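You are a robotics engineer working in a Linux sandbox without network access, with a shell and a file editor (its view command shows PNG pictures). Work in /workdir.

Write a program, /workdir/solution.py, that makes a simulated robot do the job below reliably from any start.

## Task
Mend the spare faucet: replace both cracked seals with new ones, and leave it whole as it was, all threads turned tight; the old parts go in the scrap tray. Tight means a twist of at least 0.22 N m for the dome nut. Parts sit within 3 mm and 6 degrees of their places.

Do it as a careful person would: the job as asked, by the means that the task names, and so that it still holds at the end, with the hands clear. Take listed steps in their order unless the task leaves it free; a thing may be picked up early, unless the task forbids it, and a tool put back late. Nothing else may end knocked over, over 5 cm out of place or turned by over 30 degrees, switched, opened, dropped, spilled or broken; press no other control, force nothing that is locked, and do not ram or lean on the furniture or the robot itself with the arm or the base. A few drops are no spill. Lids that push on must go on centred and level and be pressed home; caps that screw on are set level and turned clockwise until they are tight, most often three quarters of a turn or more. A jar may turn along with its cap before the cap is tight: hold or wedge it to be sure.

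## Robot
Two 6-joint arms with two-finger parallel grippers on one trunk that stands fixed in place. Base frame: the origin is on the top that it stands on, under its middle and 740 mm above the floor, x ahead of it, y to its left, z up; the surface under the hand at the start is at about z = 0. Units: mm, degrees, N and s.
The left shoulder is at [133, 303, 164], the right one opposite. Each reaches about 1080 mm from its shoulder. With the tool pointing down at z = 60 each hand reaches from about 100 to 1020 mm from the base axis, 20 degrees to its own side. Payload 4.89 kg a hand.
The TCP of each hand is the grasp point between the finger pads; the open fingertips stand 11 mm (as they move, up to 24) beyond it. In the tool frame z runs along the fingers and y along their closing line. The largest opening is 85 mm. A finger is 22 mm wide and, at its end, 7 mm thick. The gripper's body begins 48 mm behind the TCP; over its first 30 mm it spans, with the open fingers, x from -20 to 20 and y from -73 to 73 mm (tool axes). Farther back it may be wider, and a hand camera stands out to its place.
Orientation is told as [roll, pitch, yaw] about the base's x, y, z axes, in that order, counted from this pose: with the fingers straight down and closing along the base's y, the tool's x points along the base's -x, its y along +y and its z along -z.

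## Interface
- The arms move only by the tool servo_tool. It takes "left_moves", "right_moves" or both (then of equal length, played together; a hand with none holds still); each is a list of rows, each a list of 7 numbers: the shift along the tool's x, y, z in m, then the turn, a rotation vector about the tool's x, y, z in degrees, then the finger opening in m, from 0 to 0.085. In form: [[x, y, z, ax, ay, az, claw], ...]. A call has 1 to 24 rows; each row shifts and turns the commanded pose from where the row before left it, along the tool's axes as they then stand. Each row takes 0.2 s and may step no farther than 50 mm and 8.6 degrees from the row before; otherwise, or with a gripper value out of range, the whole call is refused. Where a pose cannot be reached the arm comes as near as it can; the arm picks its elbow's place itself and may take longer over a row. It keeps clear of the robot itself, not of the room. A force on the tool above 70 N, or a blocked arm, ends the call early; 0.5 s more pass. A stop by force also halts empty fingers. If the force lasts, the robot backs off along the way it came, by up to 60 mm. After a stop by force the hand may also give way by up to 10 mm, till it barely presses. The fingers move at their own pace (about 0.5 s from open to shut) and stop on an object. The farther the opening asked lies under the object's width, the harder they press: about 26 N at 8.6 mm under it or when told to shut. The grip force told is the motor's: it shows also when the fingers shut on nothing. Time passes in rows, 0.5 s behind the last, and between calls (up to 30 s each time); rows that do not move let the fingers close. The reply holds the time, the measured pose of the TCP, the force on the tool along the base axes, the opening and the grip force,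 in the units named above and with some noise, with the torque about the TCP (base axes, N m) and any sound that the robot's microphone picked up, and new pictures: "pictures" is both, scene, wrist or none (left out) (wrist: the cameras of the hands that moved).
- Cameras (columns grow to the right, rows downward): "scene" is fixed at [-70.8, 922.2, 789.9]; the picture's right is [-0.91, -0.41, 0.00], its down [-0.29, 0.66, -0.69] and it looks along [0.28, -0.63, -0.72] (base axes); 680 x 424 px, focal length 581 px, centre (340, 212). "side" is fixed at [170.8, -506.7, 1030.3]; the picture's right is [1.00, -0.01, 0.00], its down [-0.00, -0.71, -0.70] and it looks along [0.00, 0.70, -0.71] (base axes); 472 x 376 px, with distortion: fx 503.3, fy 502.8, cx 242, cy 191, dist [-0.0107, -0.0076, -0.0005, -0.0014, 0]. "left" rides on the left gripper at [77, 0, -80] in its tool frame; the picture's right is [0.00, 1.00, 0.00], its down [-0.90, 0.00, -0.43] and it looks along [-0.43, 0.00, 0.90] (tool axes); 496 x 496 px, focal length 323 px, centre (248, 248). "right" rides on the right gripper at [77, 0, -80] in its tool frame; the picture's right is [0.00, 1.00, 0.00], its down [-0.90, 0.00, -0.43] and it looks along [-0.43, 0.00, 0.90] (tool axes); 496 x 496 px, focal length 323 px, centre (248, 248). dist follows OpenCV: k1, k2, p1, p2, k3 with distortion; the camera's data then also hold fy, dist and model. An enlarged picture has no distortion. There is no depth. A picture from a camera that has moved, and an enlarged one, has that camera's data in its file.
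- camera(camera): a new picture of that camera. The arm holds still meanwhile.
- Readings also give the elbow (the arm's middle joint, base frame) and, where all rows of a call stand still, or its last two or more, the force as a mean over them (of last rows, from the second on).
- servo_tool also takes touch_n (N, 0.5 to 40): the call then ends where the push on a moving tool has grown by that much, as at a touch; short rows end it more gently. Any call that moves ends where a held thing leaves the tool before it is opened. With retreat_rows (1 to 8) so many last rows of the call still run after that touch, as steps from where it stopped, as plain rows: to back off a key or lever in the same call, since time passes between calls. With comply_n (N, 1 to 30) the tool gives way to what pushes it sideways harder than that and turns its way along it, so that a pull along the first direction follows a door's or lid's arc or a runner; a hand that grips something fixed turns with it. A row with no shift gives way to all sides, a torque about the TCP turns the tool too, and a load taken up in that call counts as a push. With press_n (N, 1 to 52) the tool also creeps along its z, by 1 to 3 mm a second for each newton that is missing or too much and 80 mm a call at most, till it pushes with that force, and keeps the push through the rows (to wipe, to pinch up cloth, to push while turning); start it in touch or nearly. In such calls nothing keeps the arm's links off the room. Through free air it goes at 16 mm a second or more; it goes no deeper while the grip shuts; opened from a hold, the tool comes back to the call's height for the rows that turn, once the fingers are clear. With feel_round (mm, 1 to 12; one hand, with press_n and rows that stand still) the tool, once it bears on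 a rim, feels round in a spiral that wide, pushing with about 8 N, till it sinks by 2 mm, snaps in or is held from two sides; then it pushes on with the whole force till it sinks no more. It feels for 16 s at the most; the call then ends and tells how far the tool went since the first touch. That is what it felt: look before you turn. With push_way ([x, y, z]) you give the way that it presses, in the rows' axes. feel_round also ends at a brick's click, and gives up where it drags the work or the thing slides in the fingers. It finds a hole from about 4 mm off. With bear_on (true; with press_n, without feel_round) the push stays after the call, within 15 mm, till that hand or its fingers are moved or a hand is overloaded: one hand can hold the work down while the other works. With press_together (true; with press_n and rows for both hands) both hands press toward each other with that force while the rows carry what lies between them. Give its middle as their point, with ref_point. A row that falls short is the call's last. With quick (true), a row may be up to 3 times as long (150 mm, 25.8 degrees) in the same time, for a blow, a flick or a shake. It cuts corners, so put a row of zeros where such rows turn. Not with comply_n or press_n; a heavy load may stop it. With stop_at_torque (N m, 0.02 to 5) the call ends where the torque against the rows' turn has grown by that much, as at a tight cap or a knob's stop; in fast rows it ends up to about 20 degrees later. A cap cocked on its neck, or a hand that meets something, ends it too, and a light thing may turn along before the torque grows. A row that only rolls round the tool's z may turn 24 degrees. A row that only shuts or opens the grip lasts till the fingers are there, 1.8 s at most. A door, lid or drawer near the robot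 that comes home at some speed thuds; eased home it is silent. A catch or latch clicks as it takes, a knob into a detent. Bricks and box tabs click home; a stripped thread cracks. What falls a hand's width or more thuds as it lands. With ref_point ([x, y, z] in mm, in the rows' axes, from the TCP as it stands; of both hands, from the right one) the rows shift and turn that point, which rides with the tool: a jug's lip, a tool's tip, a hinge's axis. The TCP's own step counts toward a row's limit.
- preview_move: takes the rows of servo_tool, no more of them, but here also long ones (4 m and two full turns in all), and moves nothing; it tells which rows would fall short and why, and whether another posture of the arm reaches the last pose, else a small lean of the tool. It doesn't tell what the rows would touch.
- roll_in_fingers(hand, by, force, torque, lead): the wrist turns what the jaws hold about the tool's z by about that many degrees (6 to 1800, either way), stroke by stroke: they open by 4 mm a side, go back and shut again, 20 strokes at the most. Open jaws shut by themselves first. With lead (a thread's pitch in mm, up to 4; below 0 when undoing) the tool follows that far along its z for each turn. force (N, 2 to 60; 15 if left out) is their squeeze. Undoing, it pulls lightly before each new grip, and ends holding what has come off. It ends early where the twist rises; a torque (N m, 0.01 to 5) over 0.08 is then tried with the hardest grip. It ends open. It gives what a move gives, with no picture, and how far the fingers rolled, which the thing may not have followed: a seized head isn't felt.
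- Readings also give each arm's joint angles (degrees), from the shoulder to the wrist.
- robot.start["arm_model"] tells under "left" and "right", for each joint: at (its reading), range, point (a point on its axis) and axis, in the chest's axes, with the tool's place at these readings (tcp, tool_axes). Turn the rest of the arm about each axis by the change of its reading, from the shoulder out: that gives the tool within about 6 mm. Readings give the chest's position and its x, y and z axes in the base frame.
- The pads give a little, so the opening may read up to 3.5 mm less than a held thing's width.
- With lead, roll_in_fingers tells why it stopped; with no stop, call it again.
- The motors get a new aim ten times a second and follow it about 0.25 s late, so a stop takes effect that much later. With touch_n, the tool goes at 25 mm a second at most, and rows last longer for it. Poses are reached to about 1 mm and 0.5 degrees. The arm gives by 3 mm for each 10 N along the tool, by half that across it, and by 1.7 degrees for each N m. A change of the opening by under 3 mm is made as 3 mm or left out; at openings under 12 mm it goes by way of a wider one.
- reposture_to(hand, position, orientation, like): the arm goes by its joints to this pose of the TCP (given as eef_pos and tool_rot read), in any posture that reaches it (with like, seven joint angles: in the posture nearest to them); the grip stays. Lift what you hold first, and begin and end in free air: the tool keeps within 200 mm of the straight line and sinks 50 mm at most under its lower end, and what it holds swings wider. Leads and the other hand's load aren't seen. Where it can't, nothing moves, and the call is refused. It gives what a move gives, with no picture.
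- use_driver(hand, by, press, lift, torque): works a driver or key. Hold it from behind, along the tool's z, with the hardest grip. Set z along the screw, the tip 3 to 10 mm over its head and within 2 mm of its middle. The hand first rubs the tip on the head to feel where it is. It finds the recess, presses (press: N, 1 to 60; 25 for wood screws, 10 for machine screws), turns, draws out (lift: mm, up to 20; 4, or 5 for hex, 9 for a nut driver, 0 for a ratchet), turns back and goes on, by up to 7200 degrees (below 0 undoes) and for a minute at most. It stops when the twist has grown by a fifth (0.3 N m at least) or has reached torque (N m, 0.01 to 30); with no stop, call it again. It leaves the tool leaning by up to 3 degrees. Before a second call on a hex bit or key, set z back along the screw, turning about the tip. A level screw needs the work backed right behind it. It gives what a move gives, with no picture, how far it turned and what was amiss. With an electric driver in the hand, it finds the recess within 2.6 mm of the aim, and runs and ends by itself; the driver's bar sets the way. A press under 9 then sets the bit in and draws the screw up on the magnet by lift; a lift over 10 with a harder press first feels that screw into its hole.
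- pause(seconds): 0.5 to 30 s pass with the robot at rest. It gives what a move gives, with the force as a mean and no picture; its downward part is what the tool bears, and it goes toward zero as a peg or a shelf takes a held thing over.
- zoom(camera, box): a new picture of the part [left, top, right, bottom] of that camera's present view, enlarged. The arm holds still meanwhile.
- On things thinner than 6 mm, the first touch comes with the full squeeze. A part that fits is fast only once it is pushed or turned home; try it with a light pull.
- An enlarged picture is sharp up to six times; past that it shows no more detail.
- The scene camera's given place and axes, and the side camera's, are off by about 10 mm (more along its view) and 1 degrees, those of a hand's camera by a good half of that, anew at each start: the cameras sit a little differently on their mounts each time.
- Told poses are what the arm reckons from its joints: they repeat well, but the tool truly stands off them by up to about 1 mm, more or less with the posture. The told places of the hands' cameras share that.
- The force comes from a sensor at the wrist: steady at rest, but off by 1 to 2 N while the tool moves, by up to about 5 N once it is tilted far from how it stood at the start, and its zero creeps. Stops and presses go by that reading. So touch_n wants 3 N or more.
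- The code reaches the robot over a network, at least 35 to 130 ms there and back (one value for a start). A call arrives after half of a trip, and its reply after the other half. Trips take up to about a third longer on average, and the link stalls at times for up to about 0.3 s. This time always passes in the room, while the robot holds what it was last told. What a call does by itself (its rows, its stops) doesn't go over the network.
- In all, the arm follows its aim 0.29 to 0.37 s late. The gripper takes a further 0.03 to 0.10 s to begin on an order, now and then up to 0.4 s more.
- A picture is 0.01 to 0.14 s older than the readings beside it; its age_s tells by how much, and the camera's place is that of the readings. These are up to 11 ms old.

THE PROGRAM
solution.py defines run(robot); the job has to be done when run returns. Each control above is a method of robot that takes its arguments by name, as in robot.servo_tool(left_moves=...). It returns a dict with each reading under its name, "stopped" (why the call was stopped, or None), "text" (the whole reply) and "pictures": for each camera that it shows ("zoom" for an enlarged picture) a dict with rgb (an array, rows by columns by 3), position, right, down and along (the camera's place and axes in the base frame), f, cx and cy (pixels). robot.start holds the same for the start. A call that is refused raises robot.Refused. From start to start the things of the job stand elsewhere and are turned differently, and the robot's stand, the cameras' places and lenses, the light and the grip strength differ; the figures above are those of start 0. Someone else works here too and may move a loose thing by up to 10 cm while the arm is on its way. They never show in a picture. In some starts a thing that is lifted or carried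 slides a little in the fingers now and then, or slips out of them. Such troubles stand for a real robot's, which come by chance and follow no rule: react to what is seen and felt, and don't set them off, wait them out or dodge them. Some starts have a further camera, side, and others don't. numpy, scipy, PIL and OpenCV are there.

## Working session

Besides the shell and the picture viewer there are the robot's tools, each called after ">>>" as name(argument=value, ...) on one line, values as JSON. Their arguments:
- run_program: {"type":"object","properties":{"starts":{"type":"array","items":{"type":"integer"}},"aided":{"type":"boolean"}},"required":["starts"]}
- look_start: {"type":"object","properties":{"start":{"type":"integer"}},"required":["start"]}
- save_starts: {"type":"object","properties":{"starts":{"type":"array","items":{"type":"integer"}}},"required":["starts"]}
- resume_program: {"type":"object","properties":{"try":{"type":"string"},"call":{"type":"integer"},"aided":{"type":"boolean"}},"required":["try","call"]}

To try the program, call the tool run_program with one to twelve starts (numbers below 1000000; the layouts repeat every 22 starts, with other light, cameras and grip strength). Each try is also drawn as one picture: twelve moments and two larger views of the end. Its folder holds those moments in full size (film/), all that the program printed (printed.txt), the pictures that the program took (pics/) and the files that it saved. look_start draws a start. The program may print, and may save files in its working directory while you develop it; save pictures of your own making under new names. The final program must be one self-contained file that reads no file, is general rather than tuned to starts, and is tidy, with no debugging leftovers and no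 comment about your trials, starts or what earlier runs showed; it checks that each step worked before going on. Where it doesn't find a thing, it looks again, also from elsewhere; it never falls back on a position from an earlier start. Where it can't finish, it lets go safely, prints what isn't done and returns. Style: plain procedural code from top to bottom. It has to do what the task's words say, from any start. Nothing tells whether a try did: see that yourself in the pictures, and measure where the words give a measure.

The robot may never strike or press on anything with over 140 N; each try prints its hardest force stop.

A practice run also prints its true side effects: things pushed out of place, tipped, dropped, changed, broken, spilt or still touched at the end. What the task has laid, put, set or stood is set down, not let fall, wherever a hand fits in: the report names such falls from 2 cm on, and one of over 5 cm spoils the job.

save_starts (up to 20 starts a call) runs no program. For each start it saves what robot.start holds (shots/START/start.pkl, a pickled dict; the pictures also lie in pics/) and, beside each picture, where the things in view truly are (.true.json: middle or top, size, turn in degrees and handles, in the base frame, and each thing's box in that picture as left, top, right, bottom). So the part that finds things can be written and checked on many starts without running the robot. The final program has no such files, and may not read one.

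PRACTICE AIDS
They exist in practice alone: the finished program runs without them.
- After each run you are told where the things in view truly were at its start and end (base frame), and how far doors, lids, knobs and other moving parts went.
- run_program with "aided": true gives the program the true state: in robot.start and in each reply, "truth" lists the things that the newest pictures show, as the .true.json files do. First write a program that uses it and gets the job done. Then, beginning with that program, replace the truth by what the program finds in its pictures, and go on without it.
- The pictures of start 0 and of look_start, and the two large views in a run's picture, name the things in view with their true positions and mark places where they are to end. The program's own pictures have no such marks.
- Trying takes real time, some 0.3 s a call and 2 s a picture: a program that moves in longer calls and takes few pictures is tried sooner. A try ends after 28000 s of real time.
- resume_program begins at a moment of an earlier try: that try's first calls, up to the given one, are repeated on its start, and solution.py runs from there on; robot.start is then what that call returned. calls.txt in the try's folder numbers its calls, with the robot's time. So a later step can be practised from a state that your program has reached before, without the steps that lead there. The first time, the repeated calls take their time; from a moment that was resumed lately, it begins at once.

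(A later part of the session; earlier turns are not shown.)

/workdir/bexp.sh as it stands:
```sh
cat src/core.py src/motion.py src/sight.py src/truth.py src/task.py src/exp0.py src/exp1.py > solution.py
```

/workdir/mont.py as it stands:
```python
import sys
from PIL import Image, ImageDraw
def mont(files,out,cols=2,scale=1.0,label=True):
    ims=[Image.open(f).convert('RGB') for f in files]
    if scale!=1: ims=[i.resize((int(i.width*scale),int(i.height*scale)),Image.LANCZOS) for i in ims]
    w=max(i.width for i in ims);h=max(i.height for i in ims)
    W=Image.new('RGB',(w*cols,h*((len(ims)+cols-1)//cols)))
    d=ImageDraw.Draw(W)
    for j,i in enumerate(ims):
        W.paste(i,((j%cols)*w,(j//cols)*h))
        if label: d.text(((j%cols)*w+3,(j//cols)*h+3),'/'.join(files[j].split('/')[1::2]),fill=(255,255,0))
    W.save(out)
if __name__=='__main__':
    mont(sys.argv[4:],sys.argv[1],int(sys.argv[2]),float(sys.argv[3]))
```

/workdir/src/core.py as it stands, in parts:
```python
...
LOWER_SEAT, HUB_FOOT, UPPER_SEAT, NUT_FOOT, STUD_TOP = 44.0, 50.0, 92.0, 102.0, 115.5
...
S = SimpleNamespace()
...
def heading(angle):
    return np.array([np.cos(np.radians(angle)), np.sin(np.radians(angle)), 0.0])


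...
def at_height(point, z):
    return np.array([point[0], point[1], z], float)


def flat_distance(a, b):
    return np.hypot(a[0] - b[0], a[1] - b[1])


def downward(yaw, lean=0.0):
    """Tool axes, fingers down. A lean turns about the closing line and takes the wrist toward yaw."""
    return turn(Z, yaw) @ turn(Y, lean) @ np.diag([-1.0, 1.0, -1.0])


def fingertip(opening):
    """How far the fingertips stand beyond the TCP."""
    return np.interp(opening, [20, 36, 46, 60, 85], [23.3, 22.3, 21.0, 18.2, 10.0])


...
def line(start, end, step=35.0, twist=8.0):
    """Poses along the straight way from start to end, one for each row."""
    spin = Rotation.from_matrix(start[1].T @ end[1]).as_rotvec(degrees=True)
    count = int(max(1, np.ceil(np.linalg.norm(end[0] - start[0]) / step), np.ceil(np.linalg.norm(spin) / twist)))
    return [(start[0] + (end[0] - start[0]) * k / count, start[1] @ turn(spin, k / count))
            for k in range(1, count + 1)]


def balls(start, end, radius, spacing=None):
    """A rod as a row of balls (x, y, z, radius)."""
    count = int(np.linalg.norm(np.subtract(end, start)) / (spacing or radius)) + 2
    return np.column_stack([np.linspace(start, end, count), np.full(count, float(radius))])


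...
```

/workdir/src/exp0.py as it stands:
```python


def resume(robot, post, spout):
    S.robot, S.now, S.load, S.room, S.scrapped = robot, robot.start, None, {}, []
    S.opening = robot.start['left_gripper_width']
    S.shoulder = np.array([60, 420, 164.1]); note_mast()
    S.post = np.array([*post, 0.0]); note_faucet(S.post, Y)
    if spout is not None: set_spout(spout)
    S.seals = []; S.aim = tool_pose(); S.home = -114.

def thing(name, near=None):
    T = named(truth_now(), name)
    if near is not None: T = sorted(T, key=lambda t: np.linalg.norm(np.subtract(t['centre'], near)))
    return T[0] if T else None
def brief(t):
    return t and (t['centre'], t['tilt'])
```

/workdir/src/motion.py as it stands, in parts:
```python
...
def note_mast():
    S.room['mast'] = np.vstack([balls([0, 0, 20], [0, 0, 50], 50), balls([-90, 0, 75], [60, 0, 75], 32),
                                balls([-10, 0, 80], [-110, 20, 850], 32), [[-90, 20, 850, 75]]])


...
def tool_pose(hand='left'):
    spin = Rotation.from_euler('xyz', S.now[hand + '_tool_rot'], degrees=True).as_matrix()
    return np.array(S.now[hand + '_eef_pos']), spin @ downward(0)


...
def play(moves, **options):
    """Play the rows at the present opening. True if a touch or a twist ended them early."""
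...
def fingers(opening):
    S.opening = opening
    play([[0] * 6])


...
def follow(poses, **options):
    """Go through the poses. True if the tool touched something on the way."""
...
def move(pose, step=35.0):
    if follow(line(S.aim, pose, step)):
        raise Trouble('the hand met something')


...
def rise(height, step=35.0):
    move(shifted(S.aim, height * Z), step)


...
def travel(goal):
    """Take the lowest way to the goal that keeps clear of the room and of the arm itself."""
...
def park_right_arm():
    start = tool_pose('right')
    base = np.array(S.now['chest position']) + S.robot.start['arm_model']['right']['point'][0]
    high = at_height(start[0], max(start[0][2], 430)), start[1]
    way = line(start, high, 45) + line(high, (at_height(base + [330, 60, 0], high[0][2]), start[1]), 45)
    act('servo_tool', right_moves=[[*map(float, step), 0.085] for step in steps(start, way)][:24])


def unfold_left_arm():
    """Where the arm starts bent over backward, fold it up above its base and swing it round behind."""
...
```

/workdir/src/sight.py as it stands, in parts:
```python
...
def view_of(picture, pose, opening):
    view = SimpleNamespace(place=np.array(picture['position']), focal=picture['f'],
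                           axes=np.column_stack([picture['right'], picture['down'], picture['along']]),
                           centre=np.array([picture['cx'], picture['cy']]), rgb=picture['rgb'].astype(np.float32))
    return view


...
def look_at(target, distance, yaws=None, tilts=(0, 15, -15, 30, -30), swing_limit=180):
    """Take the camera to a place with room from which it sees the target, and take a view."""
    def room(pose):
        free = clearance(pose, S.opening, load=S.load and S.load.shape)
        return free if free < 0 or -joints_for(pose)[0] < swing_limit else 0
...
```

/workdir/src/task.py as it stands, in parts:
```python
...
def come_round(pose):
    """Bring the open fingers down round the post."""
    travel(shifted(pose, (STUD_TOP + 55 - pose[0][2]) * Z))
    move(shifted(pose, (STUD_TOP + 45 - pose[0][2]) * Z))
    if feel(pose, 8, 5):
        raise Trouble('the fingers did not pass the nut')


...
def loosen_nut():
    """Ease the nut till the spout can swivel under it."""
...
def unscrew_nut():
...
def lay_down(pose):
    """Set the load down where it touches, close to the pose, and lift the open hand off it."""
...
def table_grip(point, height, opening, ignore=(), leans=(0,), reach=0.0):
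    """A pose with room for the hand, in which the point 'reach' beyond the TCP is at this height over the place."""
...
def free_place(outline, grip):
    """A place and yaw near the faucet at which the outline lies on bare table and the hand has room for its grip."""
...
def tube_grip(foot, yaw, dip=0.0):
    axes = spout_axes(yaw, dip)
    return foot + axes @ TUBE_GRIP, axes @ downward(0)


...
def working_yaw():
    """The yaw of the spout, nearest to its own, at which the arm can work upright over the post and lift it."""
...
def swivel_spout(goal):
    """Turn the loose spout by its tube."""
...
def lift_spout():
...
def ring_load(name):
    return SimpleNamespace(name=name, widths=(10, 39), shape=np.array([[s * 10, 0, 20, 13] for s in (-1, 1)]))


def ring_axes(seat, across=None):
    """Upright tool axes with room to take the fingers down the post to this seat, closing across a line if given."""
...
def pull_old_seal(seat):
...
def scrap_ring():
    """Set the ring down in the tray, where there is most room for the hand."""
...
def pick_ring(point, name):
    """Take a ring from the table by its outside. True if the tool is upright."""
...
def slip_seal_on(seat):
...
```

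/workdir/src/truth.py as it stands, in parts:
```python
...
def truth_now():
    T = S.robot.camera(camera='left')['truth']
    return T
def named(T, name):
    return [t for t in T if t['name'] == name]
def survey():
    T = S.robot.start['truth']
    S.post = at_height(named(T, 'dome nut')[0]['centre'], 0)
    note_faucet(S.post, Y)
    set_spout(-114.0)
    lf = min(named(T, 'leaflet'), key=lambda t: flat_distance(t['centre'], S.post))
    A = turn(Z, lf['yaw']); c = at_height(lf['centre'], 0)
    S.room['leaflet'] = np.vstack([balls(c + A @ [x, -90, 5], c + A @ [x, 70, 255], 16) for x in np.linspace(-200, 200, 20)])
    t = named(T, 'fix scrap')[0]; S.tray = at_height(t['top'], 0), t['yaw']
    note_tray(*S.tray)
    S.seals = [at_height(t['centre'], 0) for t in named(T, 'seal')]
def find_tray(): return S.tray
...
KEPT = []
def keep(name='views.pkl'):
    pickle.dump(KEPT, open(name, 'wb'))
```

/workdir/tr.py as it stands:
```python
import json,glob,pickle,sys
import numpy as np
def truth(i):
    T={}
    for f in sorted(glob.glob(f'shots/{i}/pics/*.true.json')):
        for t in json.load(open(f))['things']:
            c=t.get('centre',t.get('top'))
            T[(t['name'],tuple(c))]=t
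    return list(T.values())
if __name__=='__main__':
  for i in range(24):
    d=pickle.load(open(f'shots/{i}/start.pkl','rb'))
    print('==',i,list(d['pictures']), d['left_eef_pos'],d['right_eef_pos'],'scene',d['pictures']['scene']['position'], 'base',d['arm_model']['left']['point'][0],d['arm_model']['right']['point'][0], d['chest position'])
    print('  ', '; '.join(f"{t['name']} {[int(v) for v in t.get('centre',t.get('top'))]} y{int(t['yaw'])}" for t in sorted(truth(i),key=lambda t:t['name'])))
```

>>> run_program(starts=[3,19,30,34,41,43], aided=true)

```text
start 3: the program ran to its end; ended at 43 s after 25 calls; force stops 0; side effects: none; picture: runs/050_start3/film.png
truly, at the start (base frame, mm): seal middle [342.0, 36.0, 5.0], turned -170.0 degrees; swivel spout middle [226.0, 455.0, 89.0], turned -114.0 degrees; seal middle [146.0, 144.0, 5.0], turned -133.0 degrees; dome nut middle [255.0, 520.0, 115.0], turned -90.0 degrees; fix scrap top [162.0, 296.0, 4.0], turned -8.0 degrees; leaflet middle [423.0, 327.0, 133.0], turned -94.0 degrees; vent cap middle [315.0, -175.0, 8.0], turned -90.0 degrees; spares block middle [250.0, 45.0, 10.0], turned -90.0 degrees; scrap tray middle [162.0, 296.0, 11.0], turned -8.0 degrees
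truly, at the end (base frame, mm): seal middle [342.0, 36.0, 5.0], turned -170.0 degrees; swivel spout middle [226.0, 455.0, 89.0], turned -114.0 degrees; seal middle [146.0, 144.0, 5.0], turned -133.0 degrees; dome nut middle [255.0, 520.0, 115.0], turned -90.0 degrees; cracked seal middle [255.0, 520.0, 97.0], turned -90.0 degrees; fix scrap top [162.0, 296.0, 4.0], turned -8.0 degrees; leaflet middle [423.0, 327.0, 133.0], turned -94.0 degrees; scrap tray middle [162.0, 296.0, 11.0], turned -8.0 degrees; seedling pot middle [313.0, -335.0, 24.0], turned -90.0 degrees; seedling pot middle [313.0, -255.0, 24.0], turned -90.0 degrees; pot deck middle [435.0, -325.0, 13.0], turned -90.0 degrees; seedling pot middle [240.0, -375.0, 24.0], turned -90.0 degrees; seedling pot middle [240.0, -295.0, 24.0], turned -90.0 degrees; leaflet middle [629.0, -500.0, 133.0], turned -90.0 degrees
-120 there is no room for the hand
60 there is no room for the hand
-180 there is no room for the hand

start 19: the program ran to its end; ended at 59 s after 31 calls; force stops 0; side effects: none; picture: runs/050_start19/film.png
truly, at the start (base frame, mm): seal middle [207.0, 427.0, 5.0], turned 160.0 degrees; swivel spout middle [226.0, 555.0, 89.0], turned -114.0 degrees; seal middle [259.0, 300.0, 5.0], turned 120.0 degrees; dome nut middle [255.0, 620.0, 115.0], turned -90.0 degrees; cracked seal middle [255.0, 620.0, 97.0], turned -90.0 degrees; fix scrap top [141.0, 181.0, 4.0], turned 89.0 degrees; vent cap middle [315.0, -75.0, 8.0], turned -90.0 degrees; spares block middle [250.0, 145.0, 10.0], turned -90.0 degrees; leaflet middle [491.0, 410.0, 133.0], turned -86.0 degrees; seedling pot middle [313.0, -155.0, 24.0], turned -90.0 degrees; seedling pot middle [240.0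, -115.0, 24.0], turned -90.0 degrees; pot deck middle [435.0, -225.0, 13.0], turned -90.0 degrees
truly, at the end (base frame, mm): seal middle [207.0, 427.0, 5.0], turned 160.0 degrees; swivel spout middle [226.0, 555.0, 89.0], turned -114.0 degrees; seal middle [259.0, 300.0, 5.0], turned 120.0 degrees; dome nut middle [255.0, 620.0, 115.0], turned -90.0 degrees; cracked seal middle [255.0, 620.0, 97.0], turned -90.0 degrees; fix scrap top [141.0, 181.0, 4.0], turned 89.0 degrees; leaflet middle [491.0, 410.0, 133.0], turned -86.0 degrees; leaflet middle [630.0, -400.0, 133.0], turned -90.0 degrees; seedling pot middle [313.0, -235.0, 24.0], turned -90.0 degrees; propagator trough middle [270.0, -440.0, 30.0], turned -90.0 degrees; seedling pot middle [240.0, -275.0, 24.0], turned -90.0 degrees; pot deck middle [435.0, -225.0, 13.0], turned -90.0 degrees

start 30: the program ran to its end; ended at 44 s after 25 calls; force stops 0; side effects: none; picture: runs/050_start30/film.png
truly, at the start (base frame, mm): seal middle [247.0, 336.0, 5.0], turned 76.0 degrees; swivel spout middle [226.0, 455.0, 89.0], turned -114.0 degrees; seal middle [334.0, 74.0, 5.0], turned -114.0 degrees; dome nut middle [255.0, 520.0, 115.0], turned -90.0 degrees; cracked seal middle [255.0, 520.0, 97.0], turned -90.0 degrees; fix scrap top [153.0, 208.0, 4.0], turned 72.0 degrees; leaflet middle [514.0, 345.0, 133.0], turned -111.0 degrees; spares block middle [250.0, 45.0, 10.0], turned -90.0 degrees; vent cap middle [315.0, -175.0, 8.0], turned -90.0 degrees
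truly, at the end (base frame, mm): seal middle [247.0, 336.0, 5.0], turned 76.0 degrees; swivel spout middle [226.0, 455.0, 89.0], turned -114.0 degrees; seal middle [334.0, 74.0, 5.0], turned -114.0 degrees; dome nut middle [255.0, 520.0, 115.0], turned -90.0 degrees; cracked seal middle [255.0, 520.0, 97.0], turned -90.0 degrees; fix scrap top [153.0, 208.0, 4.0], turned 72.0 degrees; leaflet middle [514.0, 345.0, 133.0], turned -111.0 degrees; scrap tray middle [153.0, 208.0, 11.0], turned 72.0 degrees; seedling pot middle [313.0, -335.0, 24.0], turned -90.0 degrees; seedling pot middle [313.0, -255.0, 24.0], turned -90.0 degrees; pot deck middle [435.0, -325.0, 13.0], turned -90.0 degrees; seedling pot middle [240.0, -375.0, 24.0], turned -90.0 degrees; seedling pot middle [240.0, -295.0, 24.0], turned -90.0 degrees; leaflet middle [630.0, -500.0, 133.0], turned -90.0 degrees
-120 there is no room for the hand
60 there is no room for the hand
-180 there is no room for the hand

start 34: the program ran to its end; ended at 42 s after 25 calls; force stops 0; side effects: none; picture: runs/050_start34/film.png
truly, at the start (base frame, mm): seal middle [175.0, 320.0, 5.0], turned 129.0 degrees; swivel spout middle [226.0, 455.0, 89.0], turned -114.0 degrees; seal middle [31.0, 171.0, 5.0], turned -10.0 degrees; dome nut middle [255.0, 520.0, 115.0], turned -90.0 degrees; cracked seal middle [255.0, 520.0, 97.0], turned -90.0 degrees; fix scrap top [312.0, 261.0, 4.0], turned -94.0 degrees; spares block middle [250.0, 45.0, 10.0], turned -90.0 degrees; leaflet middle [598.0, 294.0, 133.0], turned -84.0 degrees; vent cap middle [315.0, -175.0, 8.0], turned -90.0 degrees; scrap tray middle [312.0, 261.0, 11.0], turned -94.0 degrees
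truly, at the end (base frame, mm): seal middle [175.0, 320.0, 5.0], turned 129.0 degrees; swivel spout middle [226.0, 455.0, 89.0], turned -114.0 degrees; seal middle [31.0, 171.0, 5.0], turned -10.0 degrees; dome nut middle [255.0, 520.0, 115.0], turned -90.0 degrees; cracked seal middle [255.0, 520.0, 97.0], turned -90.0 degrees; fix scrap top [312.0, 261.0, 4.0], turned -94.0 degrees; scrap tray middle [312.0, 261.0, 11.0], turned -94.0 degrees; leaflet middle [598.0, 294.0, 133.0], turned -84.0 degrees; seedling pot middle [313.0, -335.0, 24.0], turned -90.0 degrees; seedling pot middle [313.0, -255.0, 24.0], turned -90.0 degrees; pot deck middle [435.0, -325.0, 13.0], turned -90.0 degrees; seedling pot middle [240.0, -375.0, 24.0], turned -90.0 degrees; seedling pot middle [240.0, -295.0, 24.0], turned -90.0 degrees; leaflet middle [629.0, -500.0, 133.0], turned -90.0 degrees
-120 there is no room for the hand
60 there is no room for the hand
-180 there is no room for the hand

start 41: the program crashed; ended at 24 s after 16 calls; force stops 0; side effects: none; picture: runs/050_start41/film.png
truly, at the start (base frame, mm): seal middle [207.0, 427.0, 5.0], turned 160.0 degrees; swivel spout middle [226.0, 555.0, 89.0], turned -114.0 degrees; seal middle [259.0, 300.0, 5.0], turned 120.0 degrees; dome nut middle [255.0, 620.0, 115.0], turned -90.0 degrees; cracked seal middle [255.0, 620.0, 97.0], turned -90.0 degrees; fix scrap top [141.0, 181.0, 4.0], turned 89.0 degrees; vent cap middle [315.0, -75.0, 8.0], turned -90.0 degrees; spares block middle [250.0, 145.0, 10.0], turned -90.0 degrees; seedling pot middle [313.0, -155.0, 24.0], turned -90.0 degrees; seedling pot middle [240.0, -115.0, 24.0], turned -90.0 degrees; seedling pot middle [240.0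, -195.0, 24.0], turned -90.0 degrees; seedling pot middle [313.0, -235.0, 24.0], turned -90.0 degrees; scrap tray middle [141.0, 181.0, 11.0], turned 89.0 degrees; pot deck middle [435.0, -225.0, 13.0], turned -90.0 degrees
truly, at the end (base frame, mm): seal middle [207.0, 427.0, 5.0], turned 160.0 degrees; swivel spout middle [226.0, 555.0, 89.0], turned -114.0 degrees; seal middle [259.0, 300.0, 5.0], turned 120.0 degrees; dome nut middle [255.0, 620.0, 115.0], turned -90.0 degrees; cracked seal middle [255.0, 620.0, 97.0], turned -90.0 degrees; fix scrap top [141.0, 181.0, 4.0], turned 89.0 degrees; scrap tray middle [141.0, 181.0, 11.0], turned 89.0 degrees; spares block middle [250.0, 145.0, 10.0], turned -90.0 degrees; leaflet middle [630.0, -400.0, 133.0], turned -90.0 degrees; seedling pot middle [313.0, -235.0, 24.0], turned -90.0 degrees; propagator trough middle [270.0, -440.0, 30.0], turned -90.0 degrees; seedling pot middle [240.0, -275.0, 24.0], turned -90.0 degrees; pot deck middle [435.0, -225.0, 13.0], turned -90.0 degrees
Traceback (most recent call last):
  File "solution.py", line 1146, in run
    survey()
    ~~~~~~^^
  File "solution.py", line 489, in survey
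    lf = min(named(T, 'leaflet'), key=lambda t: flat_distance(t['centre'], S.post))
ValueError: min() iterable argument is empty

start 43: the program ran to its end; ended at 41 s after 25 calls; force stops 0; side effects: none; picture: runs/050_start43/film.png
truly, at the start (base frame, mm): seal middle [97.0, 91.0, 5.0], turned 124.0 degrees; swivel spout middle [226.0, 455.0, 89.0], turned -114.0 degrees; seal middle [214.0, -73.0, 5.0], turned 0.0 degrees; dome nut middle [255.0, 520.0, 115.0], turned -90.0 degrees; fix scrap top [226.0, 246.0, 4.0], turned -151.0 degrees; leaflet middle [455.0, 307.0, 133.0], turned -93.0 degrees; spares block middle [250.0, 45.0, 10.0], turned -90.0 degrees; scrap tray middle [226.0, 246.0, 11.0], turned -151.0 degrees; vent cap middle [315.0, -175.0, 8.0], turned -90.0 degrees; seedling pot middle [240.0, -215.0, 24.0], turned -90.0 degrees
truly, at the end (base frame, mm): seal middle [97.0, 91.0, 5.0], turned 124.0 degrees; swivel spout middle [226.0, 455.0, 89.0], turned -114.0 degrees; seal middle [214.0, -73.0, 5.0], turned 0.0 degrees; dome nut middle [255.0, 520.0, 115.0], turned -90.0 degrees; cracked seal middle [255.0, 520.0, 97.0], turned -90.0 degrees; fix scrap top [226.0, 246.0, 4.0], turned -151.0 degrees; leaflet middle [455.0, 307.0, 133.0], turned -93.0 degrees; scrap tray middle [226.0, 246.0, 11.0], turned -151.0 degrees; seedling pot middle [313.0, -335.0, 24.0], turned -90.0 degrees; seedling pot middle [313.0, -255.0, 24.0], turned -90.0 degrees; pot deck middle [435.0, -325.0, 13.0], turned -90.0 degrees; seedling pot middle [240.0, -375.0, 24.0], turned -90.0 degrees; seedling pot middle [240.0, -295.0, 24.0], turned -90.0 degrees; leaflet middle [629.0, -500.0, 133.0], turned -90.0 degrees
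-120 there is no room for the hand
60 there is no room for the hand
-180 there is no room for the hand
```

```bash
cd /workdir && python mont.py pics/m1.png 4 0.7 $(ls runs/050_start3/pics/*left*.png | tail -11) runs/050_start41/pics/000_scene.png; ls runs/050_start41/pics | head -30 | tr '\n' ' '
```

```text
000_left.json 000_left.png 000_right.json 000_right.png 000_scene.json 000_scene.png 000_side.json 000_side.png 005_left.json 005_left.png 007_left.json 007_left.png 010_left.json 010_left.png 012_left.json 012_left.png 014_left.json 014_left.png 017_left.json 017_left.png 019_left.json 019_left.png 
```

View /workdir/pics/m1.png

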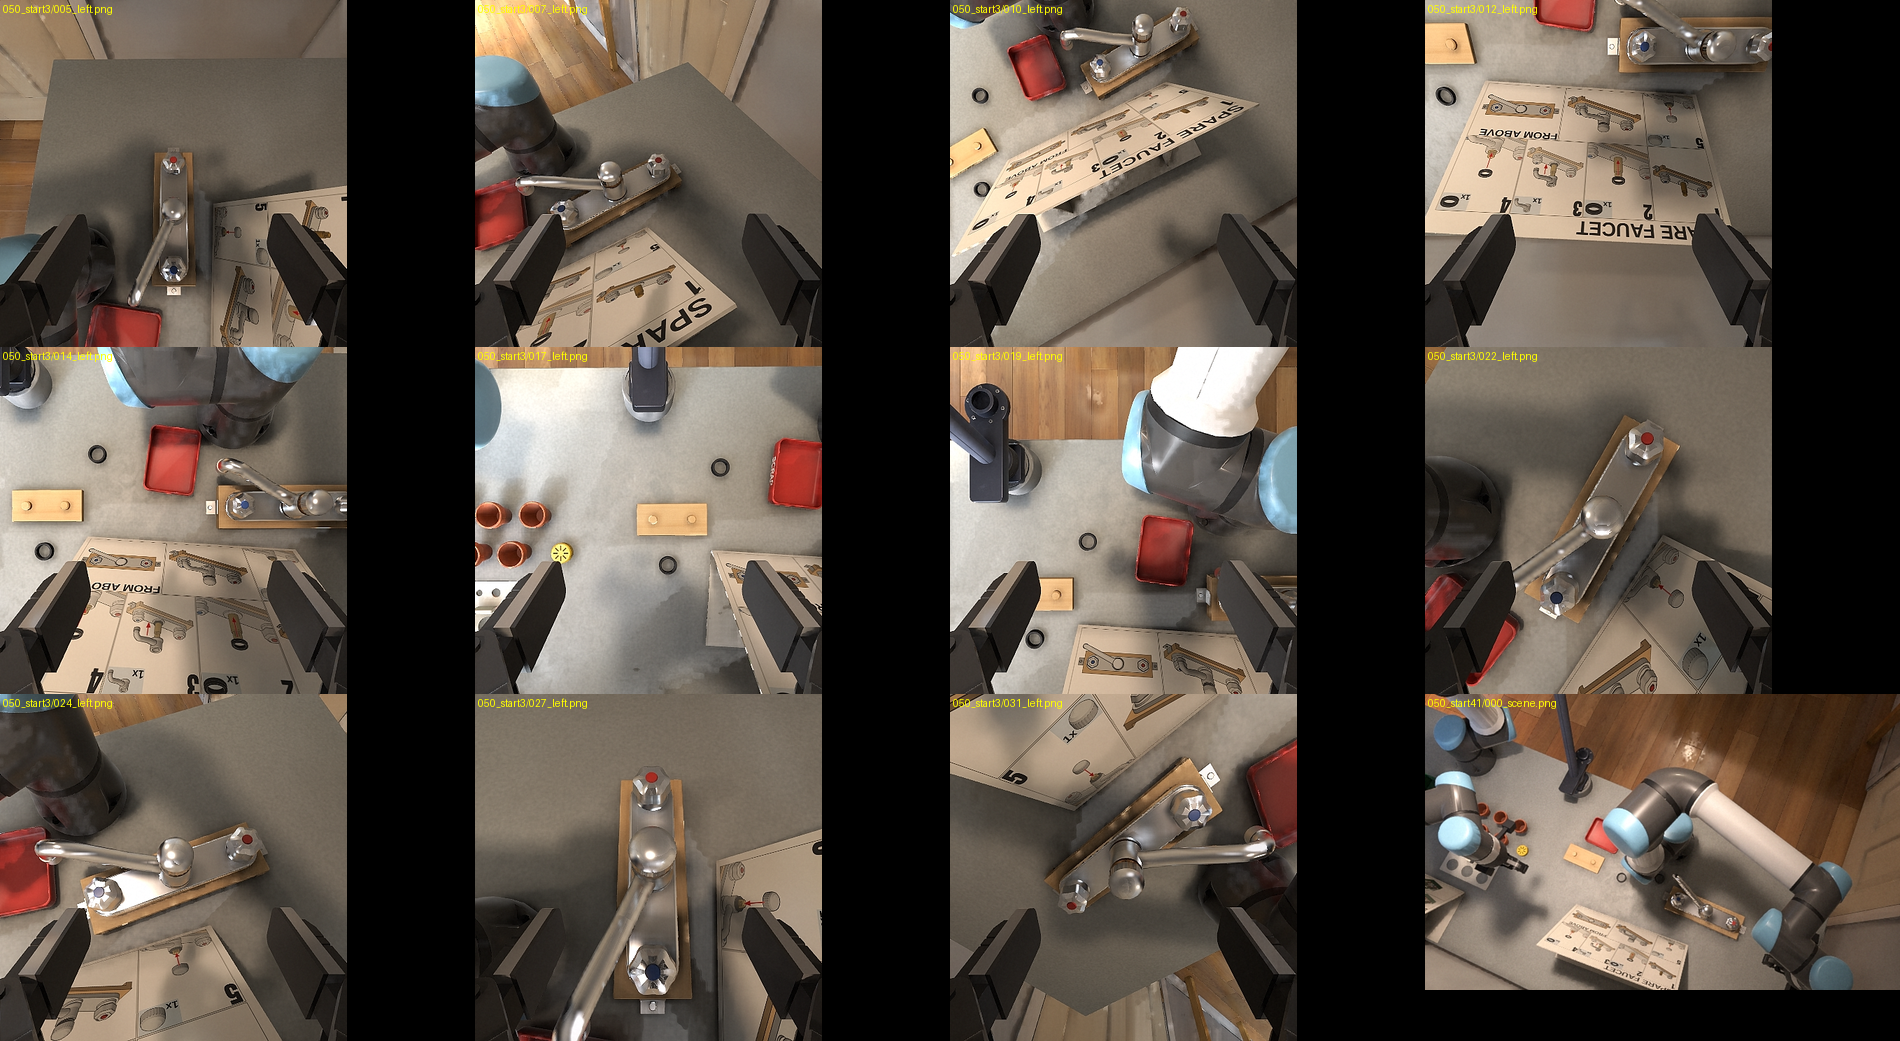

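```bash
cd /workdir && python - <<'E'
p='src/truth.py'; s=open(p).read()
s=s.replace("""def survey():
    T = S.robot.start['truth']
""","""def survey():
    T = S.robot.start['truth'] + [t for k in KEPT for t in k['truth']]
""").replace("""    S.seals = [at_height(t['centre'], 0) for t in named(T, 'seal')]""","""    S.seals = [at_height(c, 0) for c in {tuple(t['centre']) for t in named(T, 'seal')}]""")
open(p,'w').write(s)
E
cat > src/exp1.py <<'E'

def shoot(name, guess):
    pause = S.robot.pause(seconds=3)
    fingers(85)
    look_at(at_height(guess, 0), 420)
    t = [t for t in named(KEPT[-1]['truth'], name) if t['centre'][2] < 80]
    print(name, [(t['centre'], t['yaw'], t['tilt']) for t in t])
    if not t: return
    c = np.array(min(t, key=lambda t: flat_distance(t['centre'], guess))['centre'])
    for tilts, d in (((0, 10), 240), ((-25, 25, 35), 240)):
        try: look_at(c, d, None, tilts)
        except Trouble as e: print(e)
def drop(pose):
    travel(pose); S.load = None; S.opening = 50; play([[0.0, 0.006, 0, 2, 3, 0]] * 3)
def run(robot):
    S.robot, S.now, S.load, S.room, S.scrapped, S.opening, S.home = robot, robot.start, None, {}, [], 85.0, None
    S.shoulder = np.add(robot.start['chest position'], robot.start['arm_model']['left']['point'][0])
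    S.aim = tool_pose(); S.mount_error = np.zeros(6)
    rng = np.random.default_rng(int(abs(robot.start['pictures']['scene']['position'][0]) * 10))
    note_mast(); park_right_arm(); unfold_left_arm()
    S.room['leaflet'] = balls([540, -600, 110], [540, 900, 110], 180)
    rise(max(0, 380 - S.aim[0][2]))
    for target, tilts, yaws in (((260, 600, 50), (15, 30), (-90, -60)), ((260, 600, 50), (30, 15), (-30, 0)), ((480, 350, 80), (0, 15), None), ((480, 350, 80), (-30, -15), None), ((280, 300, 0), (0, 15), None),
                          ((250, 0, 0), (0, 15), None), ((100, 220, 0), (0, 15), None)):
        look_at(np.array(target, float), 470, yaws, tilts, 22)
    survey()
    for yaw, tilt, d in ((-60, 0, 260), (0, 15, 300), (-90, 15, 240), (120, -15, 300)):
        look_at(S.post + 70 * Z, d, [yaw, yaw + 20, yaw - 20], (tilt, tilt + 15, tilt - 15))
    try:
        loosen_nut(); swivel_spout(working_yaw()); unscrew_nut()
        spot, yaw = free_place(np.array([[0, 0, 10, 45.0]]), low_grip)
        drop((at_height(spot, rng.uniform(30, 140)), downward(yaw))); shoot('dome nut', spot)
        pull_old_seal(UPPER_SEAT); drop((at_height(S.post + [130, -40, 0], 160), S.aim[1])); shoot('cracked seal', S.post + [130, -40, 0])
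        lift_spout()
        spot, yaw = S.post + [90, 230, 0], rng.uniform(-30, 30)
        drop(tube_grip(at_height(spot, rng.uniform(10, 130)), yaw, rng.uniform(0, 13))); shoot('swivel spout', spot + 60 * heading(yaw))
        pull_old_seal(LOWER_SEAT); scrap_ring(); shoot('cracked seal', S.tray[0])
    except Trouble as e:
        print('FAILED', e)
    keep()
E
sh bexp.sh
```

```text
(no output)
```

>>> run_program(starts=[24,25,28,33,36,39], aided=true)

```text
start 24: the program ran to its end; ended at 285 s after 176 calls; force stops 0; side effects: fix worn1 is still touched; picture: runs/051_start24/film.png
truly, at the start (base frame, mm): seal middle [391.0, 203.0, 5.0], turned -143.0 degrees; swivel spout middle [226.0, 455.0, 89.0], turned -114.0 degrees; seal middle [360.0, 386.0, 5.0], turned -31.0 degrees; dome nut middle [255.0, 520.0, 115.0], turned -90.0 degrees; cracked seal middle [255.0, 520.0, 97.0], turned -90.0 degrees; fix scrap top [147.0, 213.0, 4.0], turned -99.0 degrees; leaflet middle [571.0, 267.0, 133.0], turned -83.0 degrees; vent cap middle [315.0, -175.0, 8.0], turned -90.0 degrees; spares block middle [250.0, 45.0, 10.0], turned -90.0 degrees
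truly, at the end (base frame, mm): seal middle [391.0, 203.0, 5.0], turned -143.0 degrees; swivel spout middle [308.0, 472.0, 87.0], turned -42.0 degrees; seal middle [360.0, 386.0, 5.0], turned -31.0 degrees; dome nut middle [429.0, 615.0, 14.0], turned 42.0 degrees; cracked seal middle [255.0, 520.0, 150.0], turned -17.0 degrees; fix scrap top [147.0, 213.0, 4.0], turned -99.0 degrees; scrap tray middle [147.0, 213.0, 11.0], turned -99.0 degrees; leaflet middle [571.0, 267.0, 133.0], turned -83.0 degrees; seedling pot middle [313.0, -335.0, 24.0], turned -90.0 degrees; seedling pot middle [313.0, -255.0, 24.0], turned -90.0 degrees; pot deck middle [435.0, -325.0, 13.0], turned -90.0 degrees; seedling pot middle [240.0, -375.0, 24.0], turned -90.0 degrees; seedling pot middle [240.0, -295.0, 24.0], turned -90.0 degrees; leaflet middle [629.0, -500.0, 133.0], turned -90.0 degrees
dome nut [([429.0, 615.0, 14.0], 42.0, 0)]
FAILED there is no clear way for the arm

start 25: the program ran to its end; ended at 268 s after 163 calls; force stops 0; side effects: fix worn1 is still touched; picture: runs/051_start25/film.png
truly, at the start (base frame, mm): seal middle [342.0, 36.0, 5.0], turned -170.0 degrees; swivel spout middle [226.0, 455.0, 89.0], turned -114.0 degrees; seal middle [146.0, 144.0, 5.0], turned -133.0 degrees; dome nut middle [255.0, 520.0, 115.0], turned -90.0 degrees; cracked seal middle [255.0, 520.0, 97.0], turned -90.0 degrees; leaflet middle [423.0, 327.0, 133.0], turned -94.0 degrees; spares block middle [250.0, 45.0, 10.0], turned -90.0 degrees; vent cap middle [315.0, -175.0, 8.0], turned -90.0 degrees; seedling pot middle [240.0, -215.0, 24.0], turned -90.0 degrees; seedling pot middle [313.0, -255.0, 24.0], turned -90.0 degrees; scrap tray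 middle [162.0, 296.0, 11.0], turned -8.0 degrees
truly, at the end (base frame, mm): seal middle [342.0, 36.0, 5.0], turned -170.0 degrees; swivel spout middle [296.0, 461.0, 87.0], turned -55.0 degrees; seal middle [146.0, 144.0, 5.0], turned -133.0 degrees; dome nut middle [409.0, 690.0, 14.0], turned -72.0 degrees; cracked seal middle [256.0, 520.0, 49.0], turned -74.0 degrees; cracked seal middle [255.0, 519.0, 149.0], turned -30.0 degrees; fix scrap top [162.0, 296.0, 4.0], turned -8.0 degrees; leaflet middle [423.0, 327.0, 133.0], turned -94.0 degrees; scrap tray middle [162.0, 296.0, 11.0], turned -8.0 degrees; seedling pot middle [313.0, -335.0, 24.0], turned -90.0 degrees; seedling pot middle [313.0, -255.0, 24.0], turned -90.0 degrees; pot deck middle [435.0, -325.0, 13.0], turned -90.0 degrees; seedling pot middle [240.0, -375.0, 24.0], turned -90.0 degrees; seedling pot middle [240.0, -295.0, 24.0], turned -90.0 degrees; leaflet middle [629.0, -500.0, 133.0], turned -90.0 degrees
dome nut [([409.0, 690.0, 14.0], -72.0, 0)]
FAILED there is no clear way for the arm

start 28: the program ran to its end; ended at 316 s after 200 calls; force stops 0; side effects: fix worn1 was dropped, not set down; picture: runs/051_start28/film.png
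truly, at the start (base frame, mm): seal middle [333.0, 39.0, 5.0], turned 118.0 degrees; swivel spout middle [226.0, 555.0, 89.0], turned -114.0 degrees; seal middle [347.0, 164.0, 5.0], turned -50.0 degrees; dome nut middle [255.0, 620.0, 115.0], turned -90.0 degrees; cracked seal middle [255.0, 620.0, 97.0], turned -90.0 degrees; fix scrap top [315.0, 302.0, 4.0], turned 167.0 degrees; vent cap middle [315.0, -75.0, 8.0], turned -90.0 degrees; seedling pot middle [313.0, -155.0, 24.0], turned -90.0 degrees
truly, at the end (base frame, mm): seal middle [333.0, 39.0, 5.0], turned 118.0 degrees; swivel spout middle [421.0, 821.0, 28.0], turned -21.0 degrees; seal middle [347.0, 164.0, 5.0], turned -50.0 degrees; dome nut middle [419.0, 783.0, 14.0], turned 27.0 degrees; cracked seal middle [335.0, 285.0, 9.0], turned -75.0 degrees; cracked seal middle [384.0, 580.0, 5.0], turned -56.0 degrees; fix scrap top [315.0, 299.0, 4.0], turned 166.0 degrees; scrap tray middle [315.0, 299.0, 11.0], turned 166.0 degrees; spares block middle [250.0, 145.0, 10.0], turned -90.0 degrees; leaflet middle [517.0, 400.0, 133.0], turned -91.0 degrees; vent cap middle [315.0, -75.0, 8.0], turned -90.0 degrees; leaflet middle [630.0, -400.0, 133.0], turned -90.0 degrees; seedling pot middle [313.0, -235.0, 24.0], turned -90.0 degrees; propagator trough middle [270.0, -440.0, 30.0], turned -90.0 degrees; seedling pot middle [240.0, -115.0, 24.0], turned -90.0 degrees; seedling pot middle [240.0, -275.0, 24.0], turned -90.0 degrees
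dome nut [([419.0, 783.0, 14.0], 27.0, 0)]
cracked seal [([384.0, 580.0, 5.0], -56.0, 0)]
swivel spout [([421.0, 821.0, 28.0], -21.0, 12)]
cracked seal [([335.0, 285.0, 9.0], -75.0, 0), ([384.0, 580.0, 5.0], -56.0, 0)]

start 33: the program ran to its end; ended at 323 s after 194 calls; force stops 1, the hardest at 70 N; side effects: fix worn1 was dropped, not set down; picture: runs/051_start33/film.png
truly, at the start (base frame, mm): seal middle [345.0, 178.0, 5.0], turned 90.0 degrees; swivel spout middle [226.0, 555.0, 89.0], turned -114.0 degrees; seal middle [392.0, 404.0, 5.0], turned 3.0 degrees; dome nut middle [255.0, 620.0, 115.0], turned -90.0 degrees; cracked seal middle [255.0, 620.0, 97.0], turned -90.0 degrees; fix scrap top [184.0, 312.0, 4.0], turned -84.0 degrees; vent cap middle [315.0, -75.0, 8.0], turned -90.0 degrees; spares block middle [250.0, 145.0, 10.0], turned -90.0 degrees; seedling pot middle [313.0, -155.0, 24.0], turned -90.0 degrees; seedling pot middle [240.0, -115.0, 24.0], turned -90.0 degrees; leaflet middle [571.0, 325.0, 133.0], turned -96.0 degrees; seedling pot middle [240.0, -195.0, 24.0], turned -90.0 degrees; seedling pot middle [313.0, -235.0, 24.0], turned -90.0 degrees; pot deck middle [435.0, -225.0, 13.0], turned -90.0 degrees
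truly, at the end (base frame, mm): seal middle [345.0, 178.0, 5.0], turned 90.0 degrees; swivel spout middle [426.0, 831.0, 28.0], turned -14.0 degrees; dome nut middle [422.0, 672.0, 14.0], turned 30.0 degrees; cracked seal middle [201.0, 291.0, 9.0], turned -132.0 degrees; cracked seal middle [385.0, 579.0, 5.0], turned -60.0 degrees; fix scrap top [188.0, 312.0, 4.0], turned -83.0 degrees; scrap tray middle [188.0, 312.0, 11.0], turned -83.0 degrees; spares block middle [250.0, 145.0, 10.0], turned -90.0 degrees; leaflet middle [571.0, 325.0, 133.0], turned -96.0 degrees; vent cap middle [315.0, -75.0, 8.0], turned -90.0 degrees; seedling pot middle [240.0, -115.0, 24.0], turned -90.0 degrees; leaflet middle [630.0, -400.0, 133.0], turned -90.0 degrees; seedling pot middle [313.0, -235.0, 24.0], turned -90.0 degrees; propagator trough middle [270.0, -440.0, 30.0], turned -90.0 degrees; seedling pot middle [240.0, -275.0, 24.0], turned -90.0 degrees; pot deck middle [435.0, -225.0, 13.0], turned -90.0 degrees
dome nut [([422.0, 672.0, 14.0], 30.0, 0)]
cracked seal [([385.0, 579.0, 5.0], -60.0, 0)]
swivel spout [([426.0, 831.0, 28.0], -14.0, 12)]
cracked seal [([201.0, 291.0, 9.0], -132.0, 0), ([385.0, 579.0, 5.0], -60.0, 0)]

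start 36: the program ran to its end; ended at 278 s after 177 calls; force stops 0; side effects: fix worn1 is still touched; picture: runs/051_start36/film.png
truly, at the start (base frame, mm): seal middle [212.0, 191.0, 5.0], turned -64.0 degrees; swivel spout middle [226.0, 455.0, 89.0], turned -114.0 degrees; seal middle [346.0, 91.0, 5.0], turned 82.0 degrees; dome nut middle [255.0, 520.0, 115.0], turned -90.0 degrees; cracked seal middle [255.0, 520.0, 97.0], turned -90.0 degrees; fix scrap top [347.0, 335.0, 4.0], turned -90.0 degrees; leaflet middle [552.0, 302.0, 133.0], turned -84.0 degrees; scrap tray middle [347.0, 335.0, 11.0], turned -90.0 degrees; spares block middle [250.0, 45.0, 10.0], turned -90.0 degrees
truly, at the end (base frame, mm): seal middle [212.0, 191.0, 5.0], turned -64.0 degrees; swivel spout middle [308.0, 472.0, 87.0], turned -42.0 degrees; seal middle [346.0, 91.0, 5.0], turned 82.0 degrees; dome nut middle [418.0, 681.0, 14.0], turned -73.0 degrees; cracked seal middle [255.0, 519.0, 149.0], turned -15.0 degrees; fix scrap top [347.0, 335.0, 4.0], turned -90.0 degrees; scrap tray middle [347.0, 335.0, 11.0], turned -90.0 degrees; leaflet middle [552.0, 302.0, 133.0], turned -84.0 degrees; seedling pot middle [313.0, -335.0, 24.0], turned -90.0 degrees; seedling pot middle [313.0, -255.0, 24.0], turned -90.0 degrees; pot deck middle [435.0, -325.0, 13.0], turned -90.0 degrees; seedling pot middle [240.0, -375.0, 24.0], turned -90.0 degrees; seedling pot middle [240.0, -295.0, 24.0], turned -90.0 degrees; leaflet middle [629.0, -500.0, 133.0], turned -90.0 degrees
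dome nut [([418.0, 681.0, 14.0], -73.0, 0)]
FAILED there is no clear way for the arm

start 39: the program ran to its end; ended at 331 s after 192 calls; force stops 1, the hardest at 70 N; side effects: none; picture: runs/051_start39/film.png
truly, at the start (base frame, mm): seal middle [140.0, 133.0, 5.0], turned 69.0 degrees; swivel spout middle [226.0, 555.0, 89.0], turned -114.0 degrees; seal middle [390.0, 116.0, 5.0], turned 90.0 degrees; dome nut middle [255.0, 620.0, 115.0], turned -90.0 degrees; cracked seal middle [255.0, 620.0, 97.0], turned -90.0 degrees; fix scrap top [229.0, 354.0, 4.0], turned -56.0 degrees; spares block middle [250.0, 145.0, 10.0], turned -90.0 degrees; vent cap middle [315.0, -75.0, 8.0], turned -90.0 degrees; seedling pot middle [240.0, -115.0, 24.0], turned -90.0 degrees; leaflet middle [564.0, 327.0, 133.0], turned -94.0 degrees; seedling pot middle [313.0, -155.0, 24.0], turned -90.0 degrees
truly, at the end (base frame, mm): seal middle [140.0, 133.0, 5.0], turned 69.0 degrees; swivel spout middle [407.0, 852.0, 28.0], turned -4.0 degrees; seal middle [390.0, 116.0, 5.0], turned 90.0 degrees; dome nut middle [567.0, 709.0, 14.0], turned 21.0 degrees; cracked seal middle [254.0, 343.0, 9.0], turned 61.0 degrees; cracked seal middle [350.0, 526.0, 5.0], turned -91.0 degrees; fix scrap top [233.0, 356.0, 4.0], turned -55.0 degrees; scrap tray middle [233.0, 356.0, 11.0], turned -55.0 degrees; spares block middle [250.0, 145.0, 10.0], turned -90.0 degrees; leaflet middle [564.0, 327.0, 133.0], turned -94.0 degrees; leaflet middle [630.0, -400.0, 133.0], turned -90.0 degrees; vent cap middle [315.0, -75.0, 8.0], turned -90.0 degrees; seedling pot middle [313.0, -235.0, 24.0], turned -90.0 degrees; propagator trough middle [270.0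, -440.0, 30.0], turned -90.0 degrees; seedling pot middle [240.0, -275.0, 24.0], turned -90.0 degrees; pot deck middle [435.0, -225.0, 13.0], turned -90.0 degrees
dome nut [([567.0, 709.0, 14.0], 21.0, 0)]
cracked seal [([350.0, 526.0, 5.0], -91.0, 0)]
swivel spout [([407.0, 852.0, 28.0], -4.0, 12)]
cracked seal [([254.0, 343.0, 9.0], 61.0, 0), ([350.0, 526.0, 5.0], -91.0, 0)]
```

```bash
cd /workdir && for s in 33 39; do grep -B2 -A1 'passed its limit' runs/051_start$s/trace.txt | cut -c1-175; done; cat > t4.py <<'E'
exec(open('off.py').read()); exec(open('src/sight.py').read())
S.mount_error=np.zeros(6)
tiles=[]
for run,name,ks in (('051_start28','dome nut',(12,13)),('051_start39','dome nut',(12,13)),('051_start25','dome nut',(12,13)),('051_start28','swivel spout',(18,19)),('051_start39','swivel spout',(18,19)),('051_start39','cracked seal',(15,22))):
    K=pickle.load(open(f'runs/{run}/views.pkl','rb'))
    for k in ks:
        v=view_of(K[k]['picture'],K[k]['pose'],85); 
        h=60 if name!='swivel spout' else 150
        tiles.append(cv2.resize(K[k]['picture']['rgb'][248-h:248+h,248-h:248+h],(300,300),interpolation=cv2.INTER_CUBIC))
cv2.imwrite('pics/m1.png',np.vstack([np.hstack(tiles[i:i+6]) for i in (0,6)])[...,::-1])
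E
python t4.py
```

```text
222.2 p[255.3, 619.5, 115.9] r[0.2, 0.1, 104.9] F[-0.1, 0.3, 4.2] T[-0.03, -0.01, 0.02] w34.8/38.1 q-74.2 e[-0.2, -0.0, 1.3]  
223.3 p[255.4, 619.8, 127.8] r[0.1, 0.1, 104.9] F[0.1, 0.3, 0.8] T[-0.04, 0.01, -0.01] w34.8/37.7 q-74.3 e[-0.1, 0.3, 0.3]  
225.5 p[255.7, 619.3, 137.1] r[0.1, 0.1, 104.8] F[0.3, -1.4, 3.7] T[-0.28, 0.43, -0.07] w24.0/36.7 q-74.2 e[0.2, -0.2, -10.4]  stopped in row 7 (left hand): the force on the t
226.5 p[255.4, 619.4, 170.6] r[0.1, 0.0, 104.9] F[0.0, 0.2, 0.5] T[-0.01, -0.02, -0.02] w16.8/38.0 q-74.2 e[-0.1, -0.1, 0.1]   | stops so far: 1, the hardest at 70 N
293.5 p[255.1, 619.9, 67.2] r[-0.3, -0.1, 0.1] F[-0.7, -0.7, 0.2] T[0.08, -0.1, 0.01] w35.3/43.3 q-74.6 e[-0.2, 0.2, 0.6]  
295.9 p[255.0, 619.5, 128.2] r[-0.4, -0.1, 0.1] F[-0.1, 0.4, -0.1] T[-0.05, -0.02, -0.01] w35.3/43.5 q-74.6 e[-0.3, -0.2, 0.7]  
298.1 p[254.9, 620.1, 136.0] r[-0.4, -0.1, 0.0] F[-0.6, -0.8, -0.7] T[-0.04, -0.01, -0.08] w24.4/42.5 q-74.6 e[-0.4, 0.4, -11.5]  stopped in row 7 (left hand): the force on th
299.8 p[255.4, 618.9, 170.7] r[0.1, 0.1, 0.0] F[0.4, -0.4, 0.0] T[0.04, 0.06, 0.0] w16.8/44.2 q-74.2 e[0.1, -0.8, 0.2]   | stops so far: 1, the hardest at 70 N
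```

View /workdir/pics/m1.png

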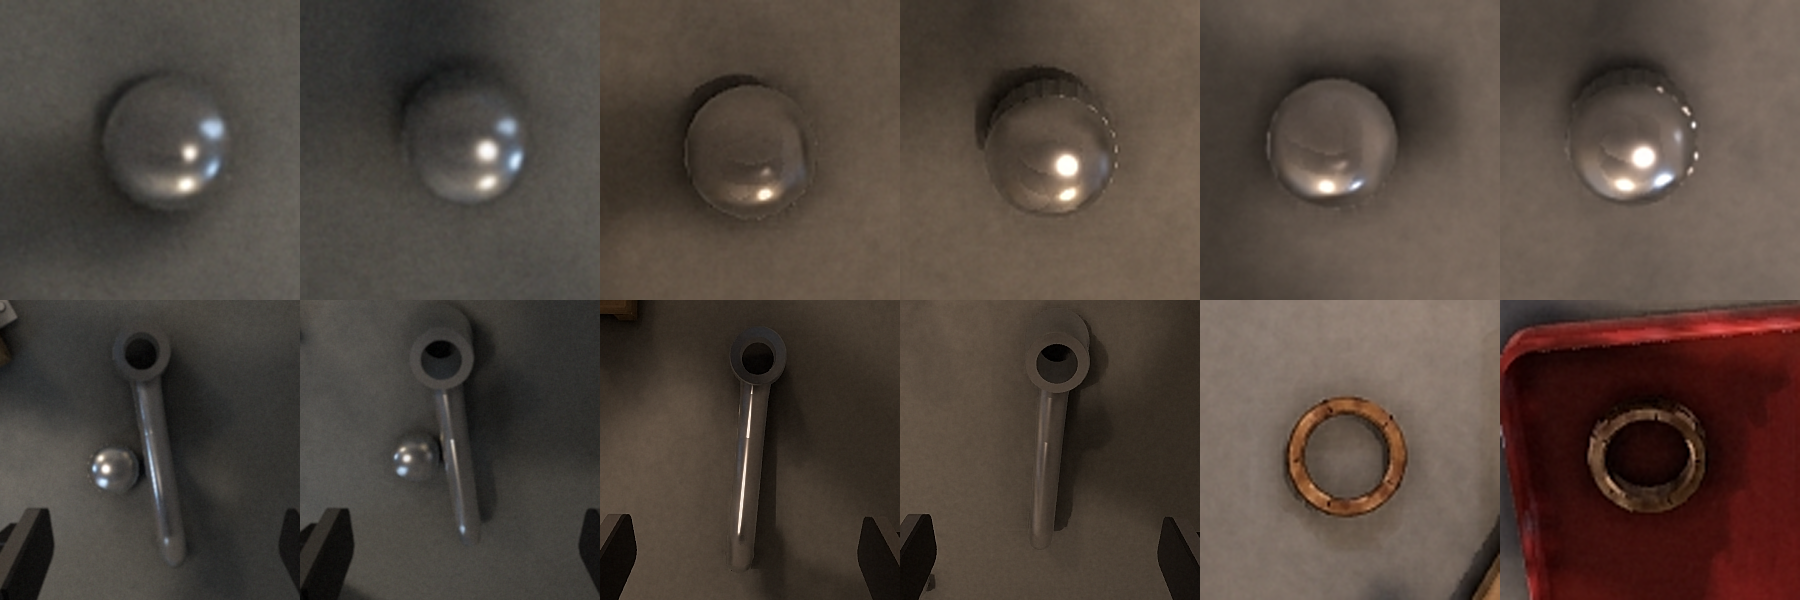

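```bash
cd /workdir && cat > src/exp1.py <<'E'

def look_at_ring(point):
    return min((at_height(t['centre'], 0) for t in named(truth_now(), 'cracked seal')), key=lambda c: flat_distance(c, point))
def run(robot):
    resume(robot, (255.0, 619.8), None); S.mount_error = np.zeros(6)
    spot = np.array([380., 560, 0]); where = np.array([350., 526, 0])
    for k in range(14):
        speed = (35, 12)[k % 2]
        pick_ring(where, 'new seal'); slip_seal_on(LOWER_SEAT)
        axes = ring_axes(LOWER_SEAT); fingers(46)
        come_round((at_height(S.post, LOWER_SEAT + 0.3 + fingertip(36)), axes))
        fingers(0); S.load = ring_load('old')
        move((at_height(S.post, STUD_TOP - 10), axes), 8)
        hit = follow(line(S.aim, (at_height(S.post, STUD_TOP + 60), axes), speed))
        print(speed, hit, S.now['left_gripper_width'], S.now['left_gripper_force'], thing('cracked seal', S.aim[0])['centre'], tool_pose()[0], thing('cracked seal', S.aim[0])['tilt'])
        move((at_height(S.post, STUD_TOP + 60), axes))
        lay_down(table_grip(spot, 5, 44, (), (0,), fingertip(18) - 1)); where = spot
E
sh bexp.sh; tail -1 runs/051_start39/calls.txt
```

```text
192 331.2 s camera
```

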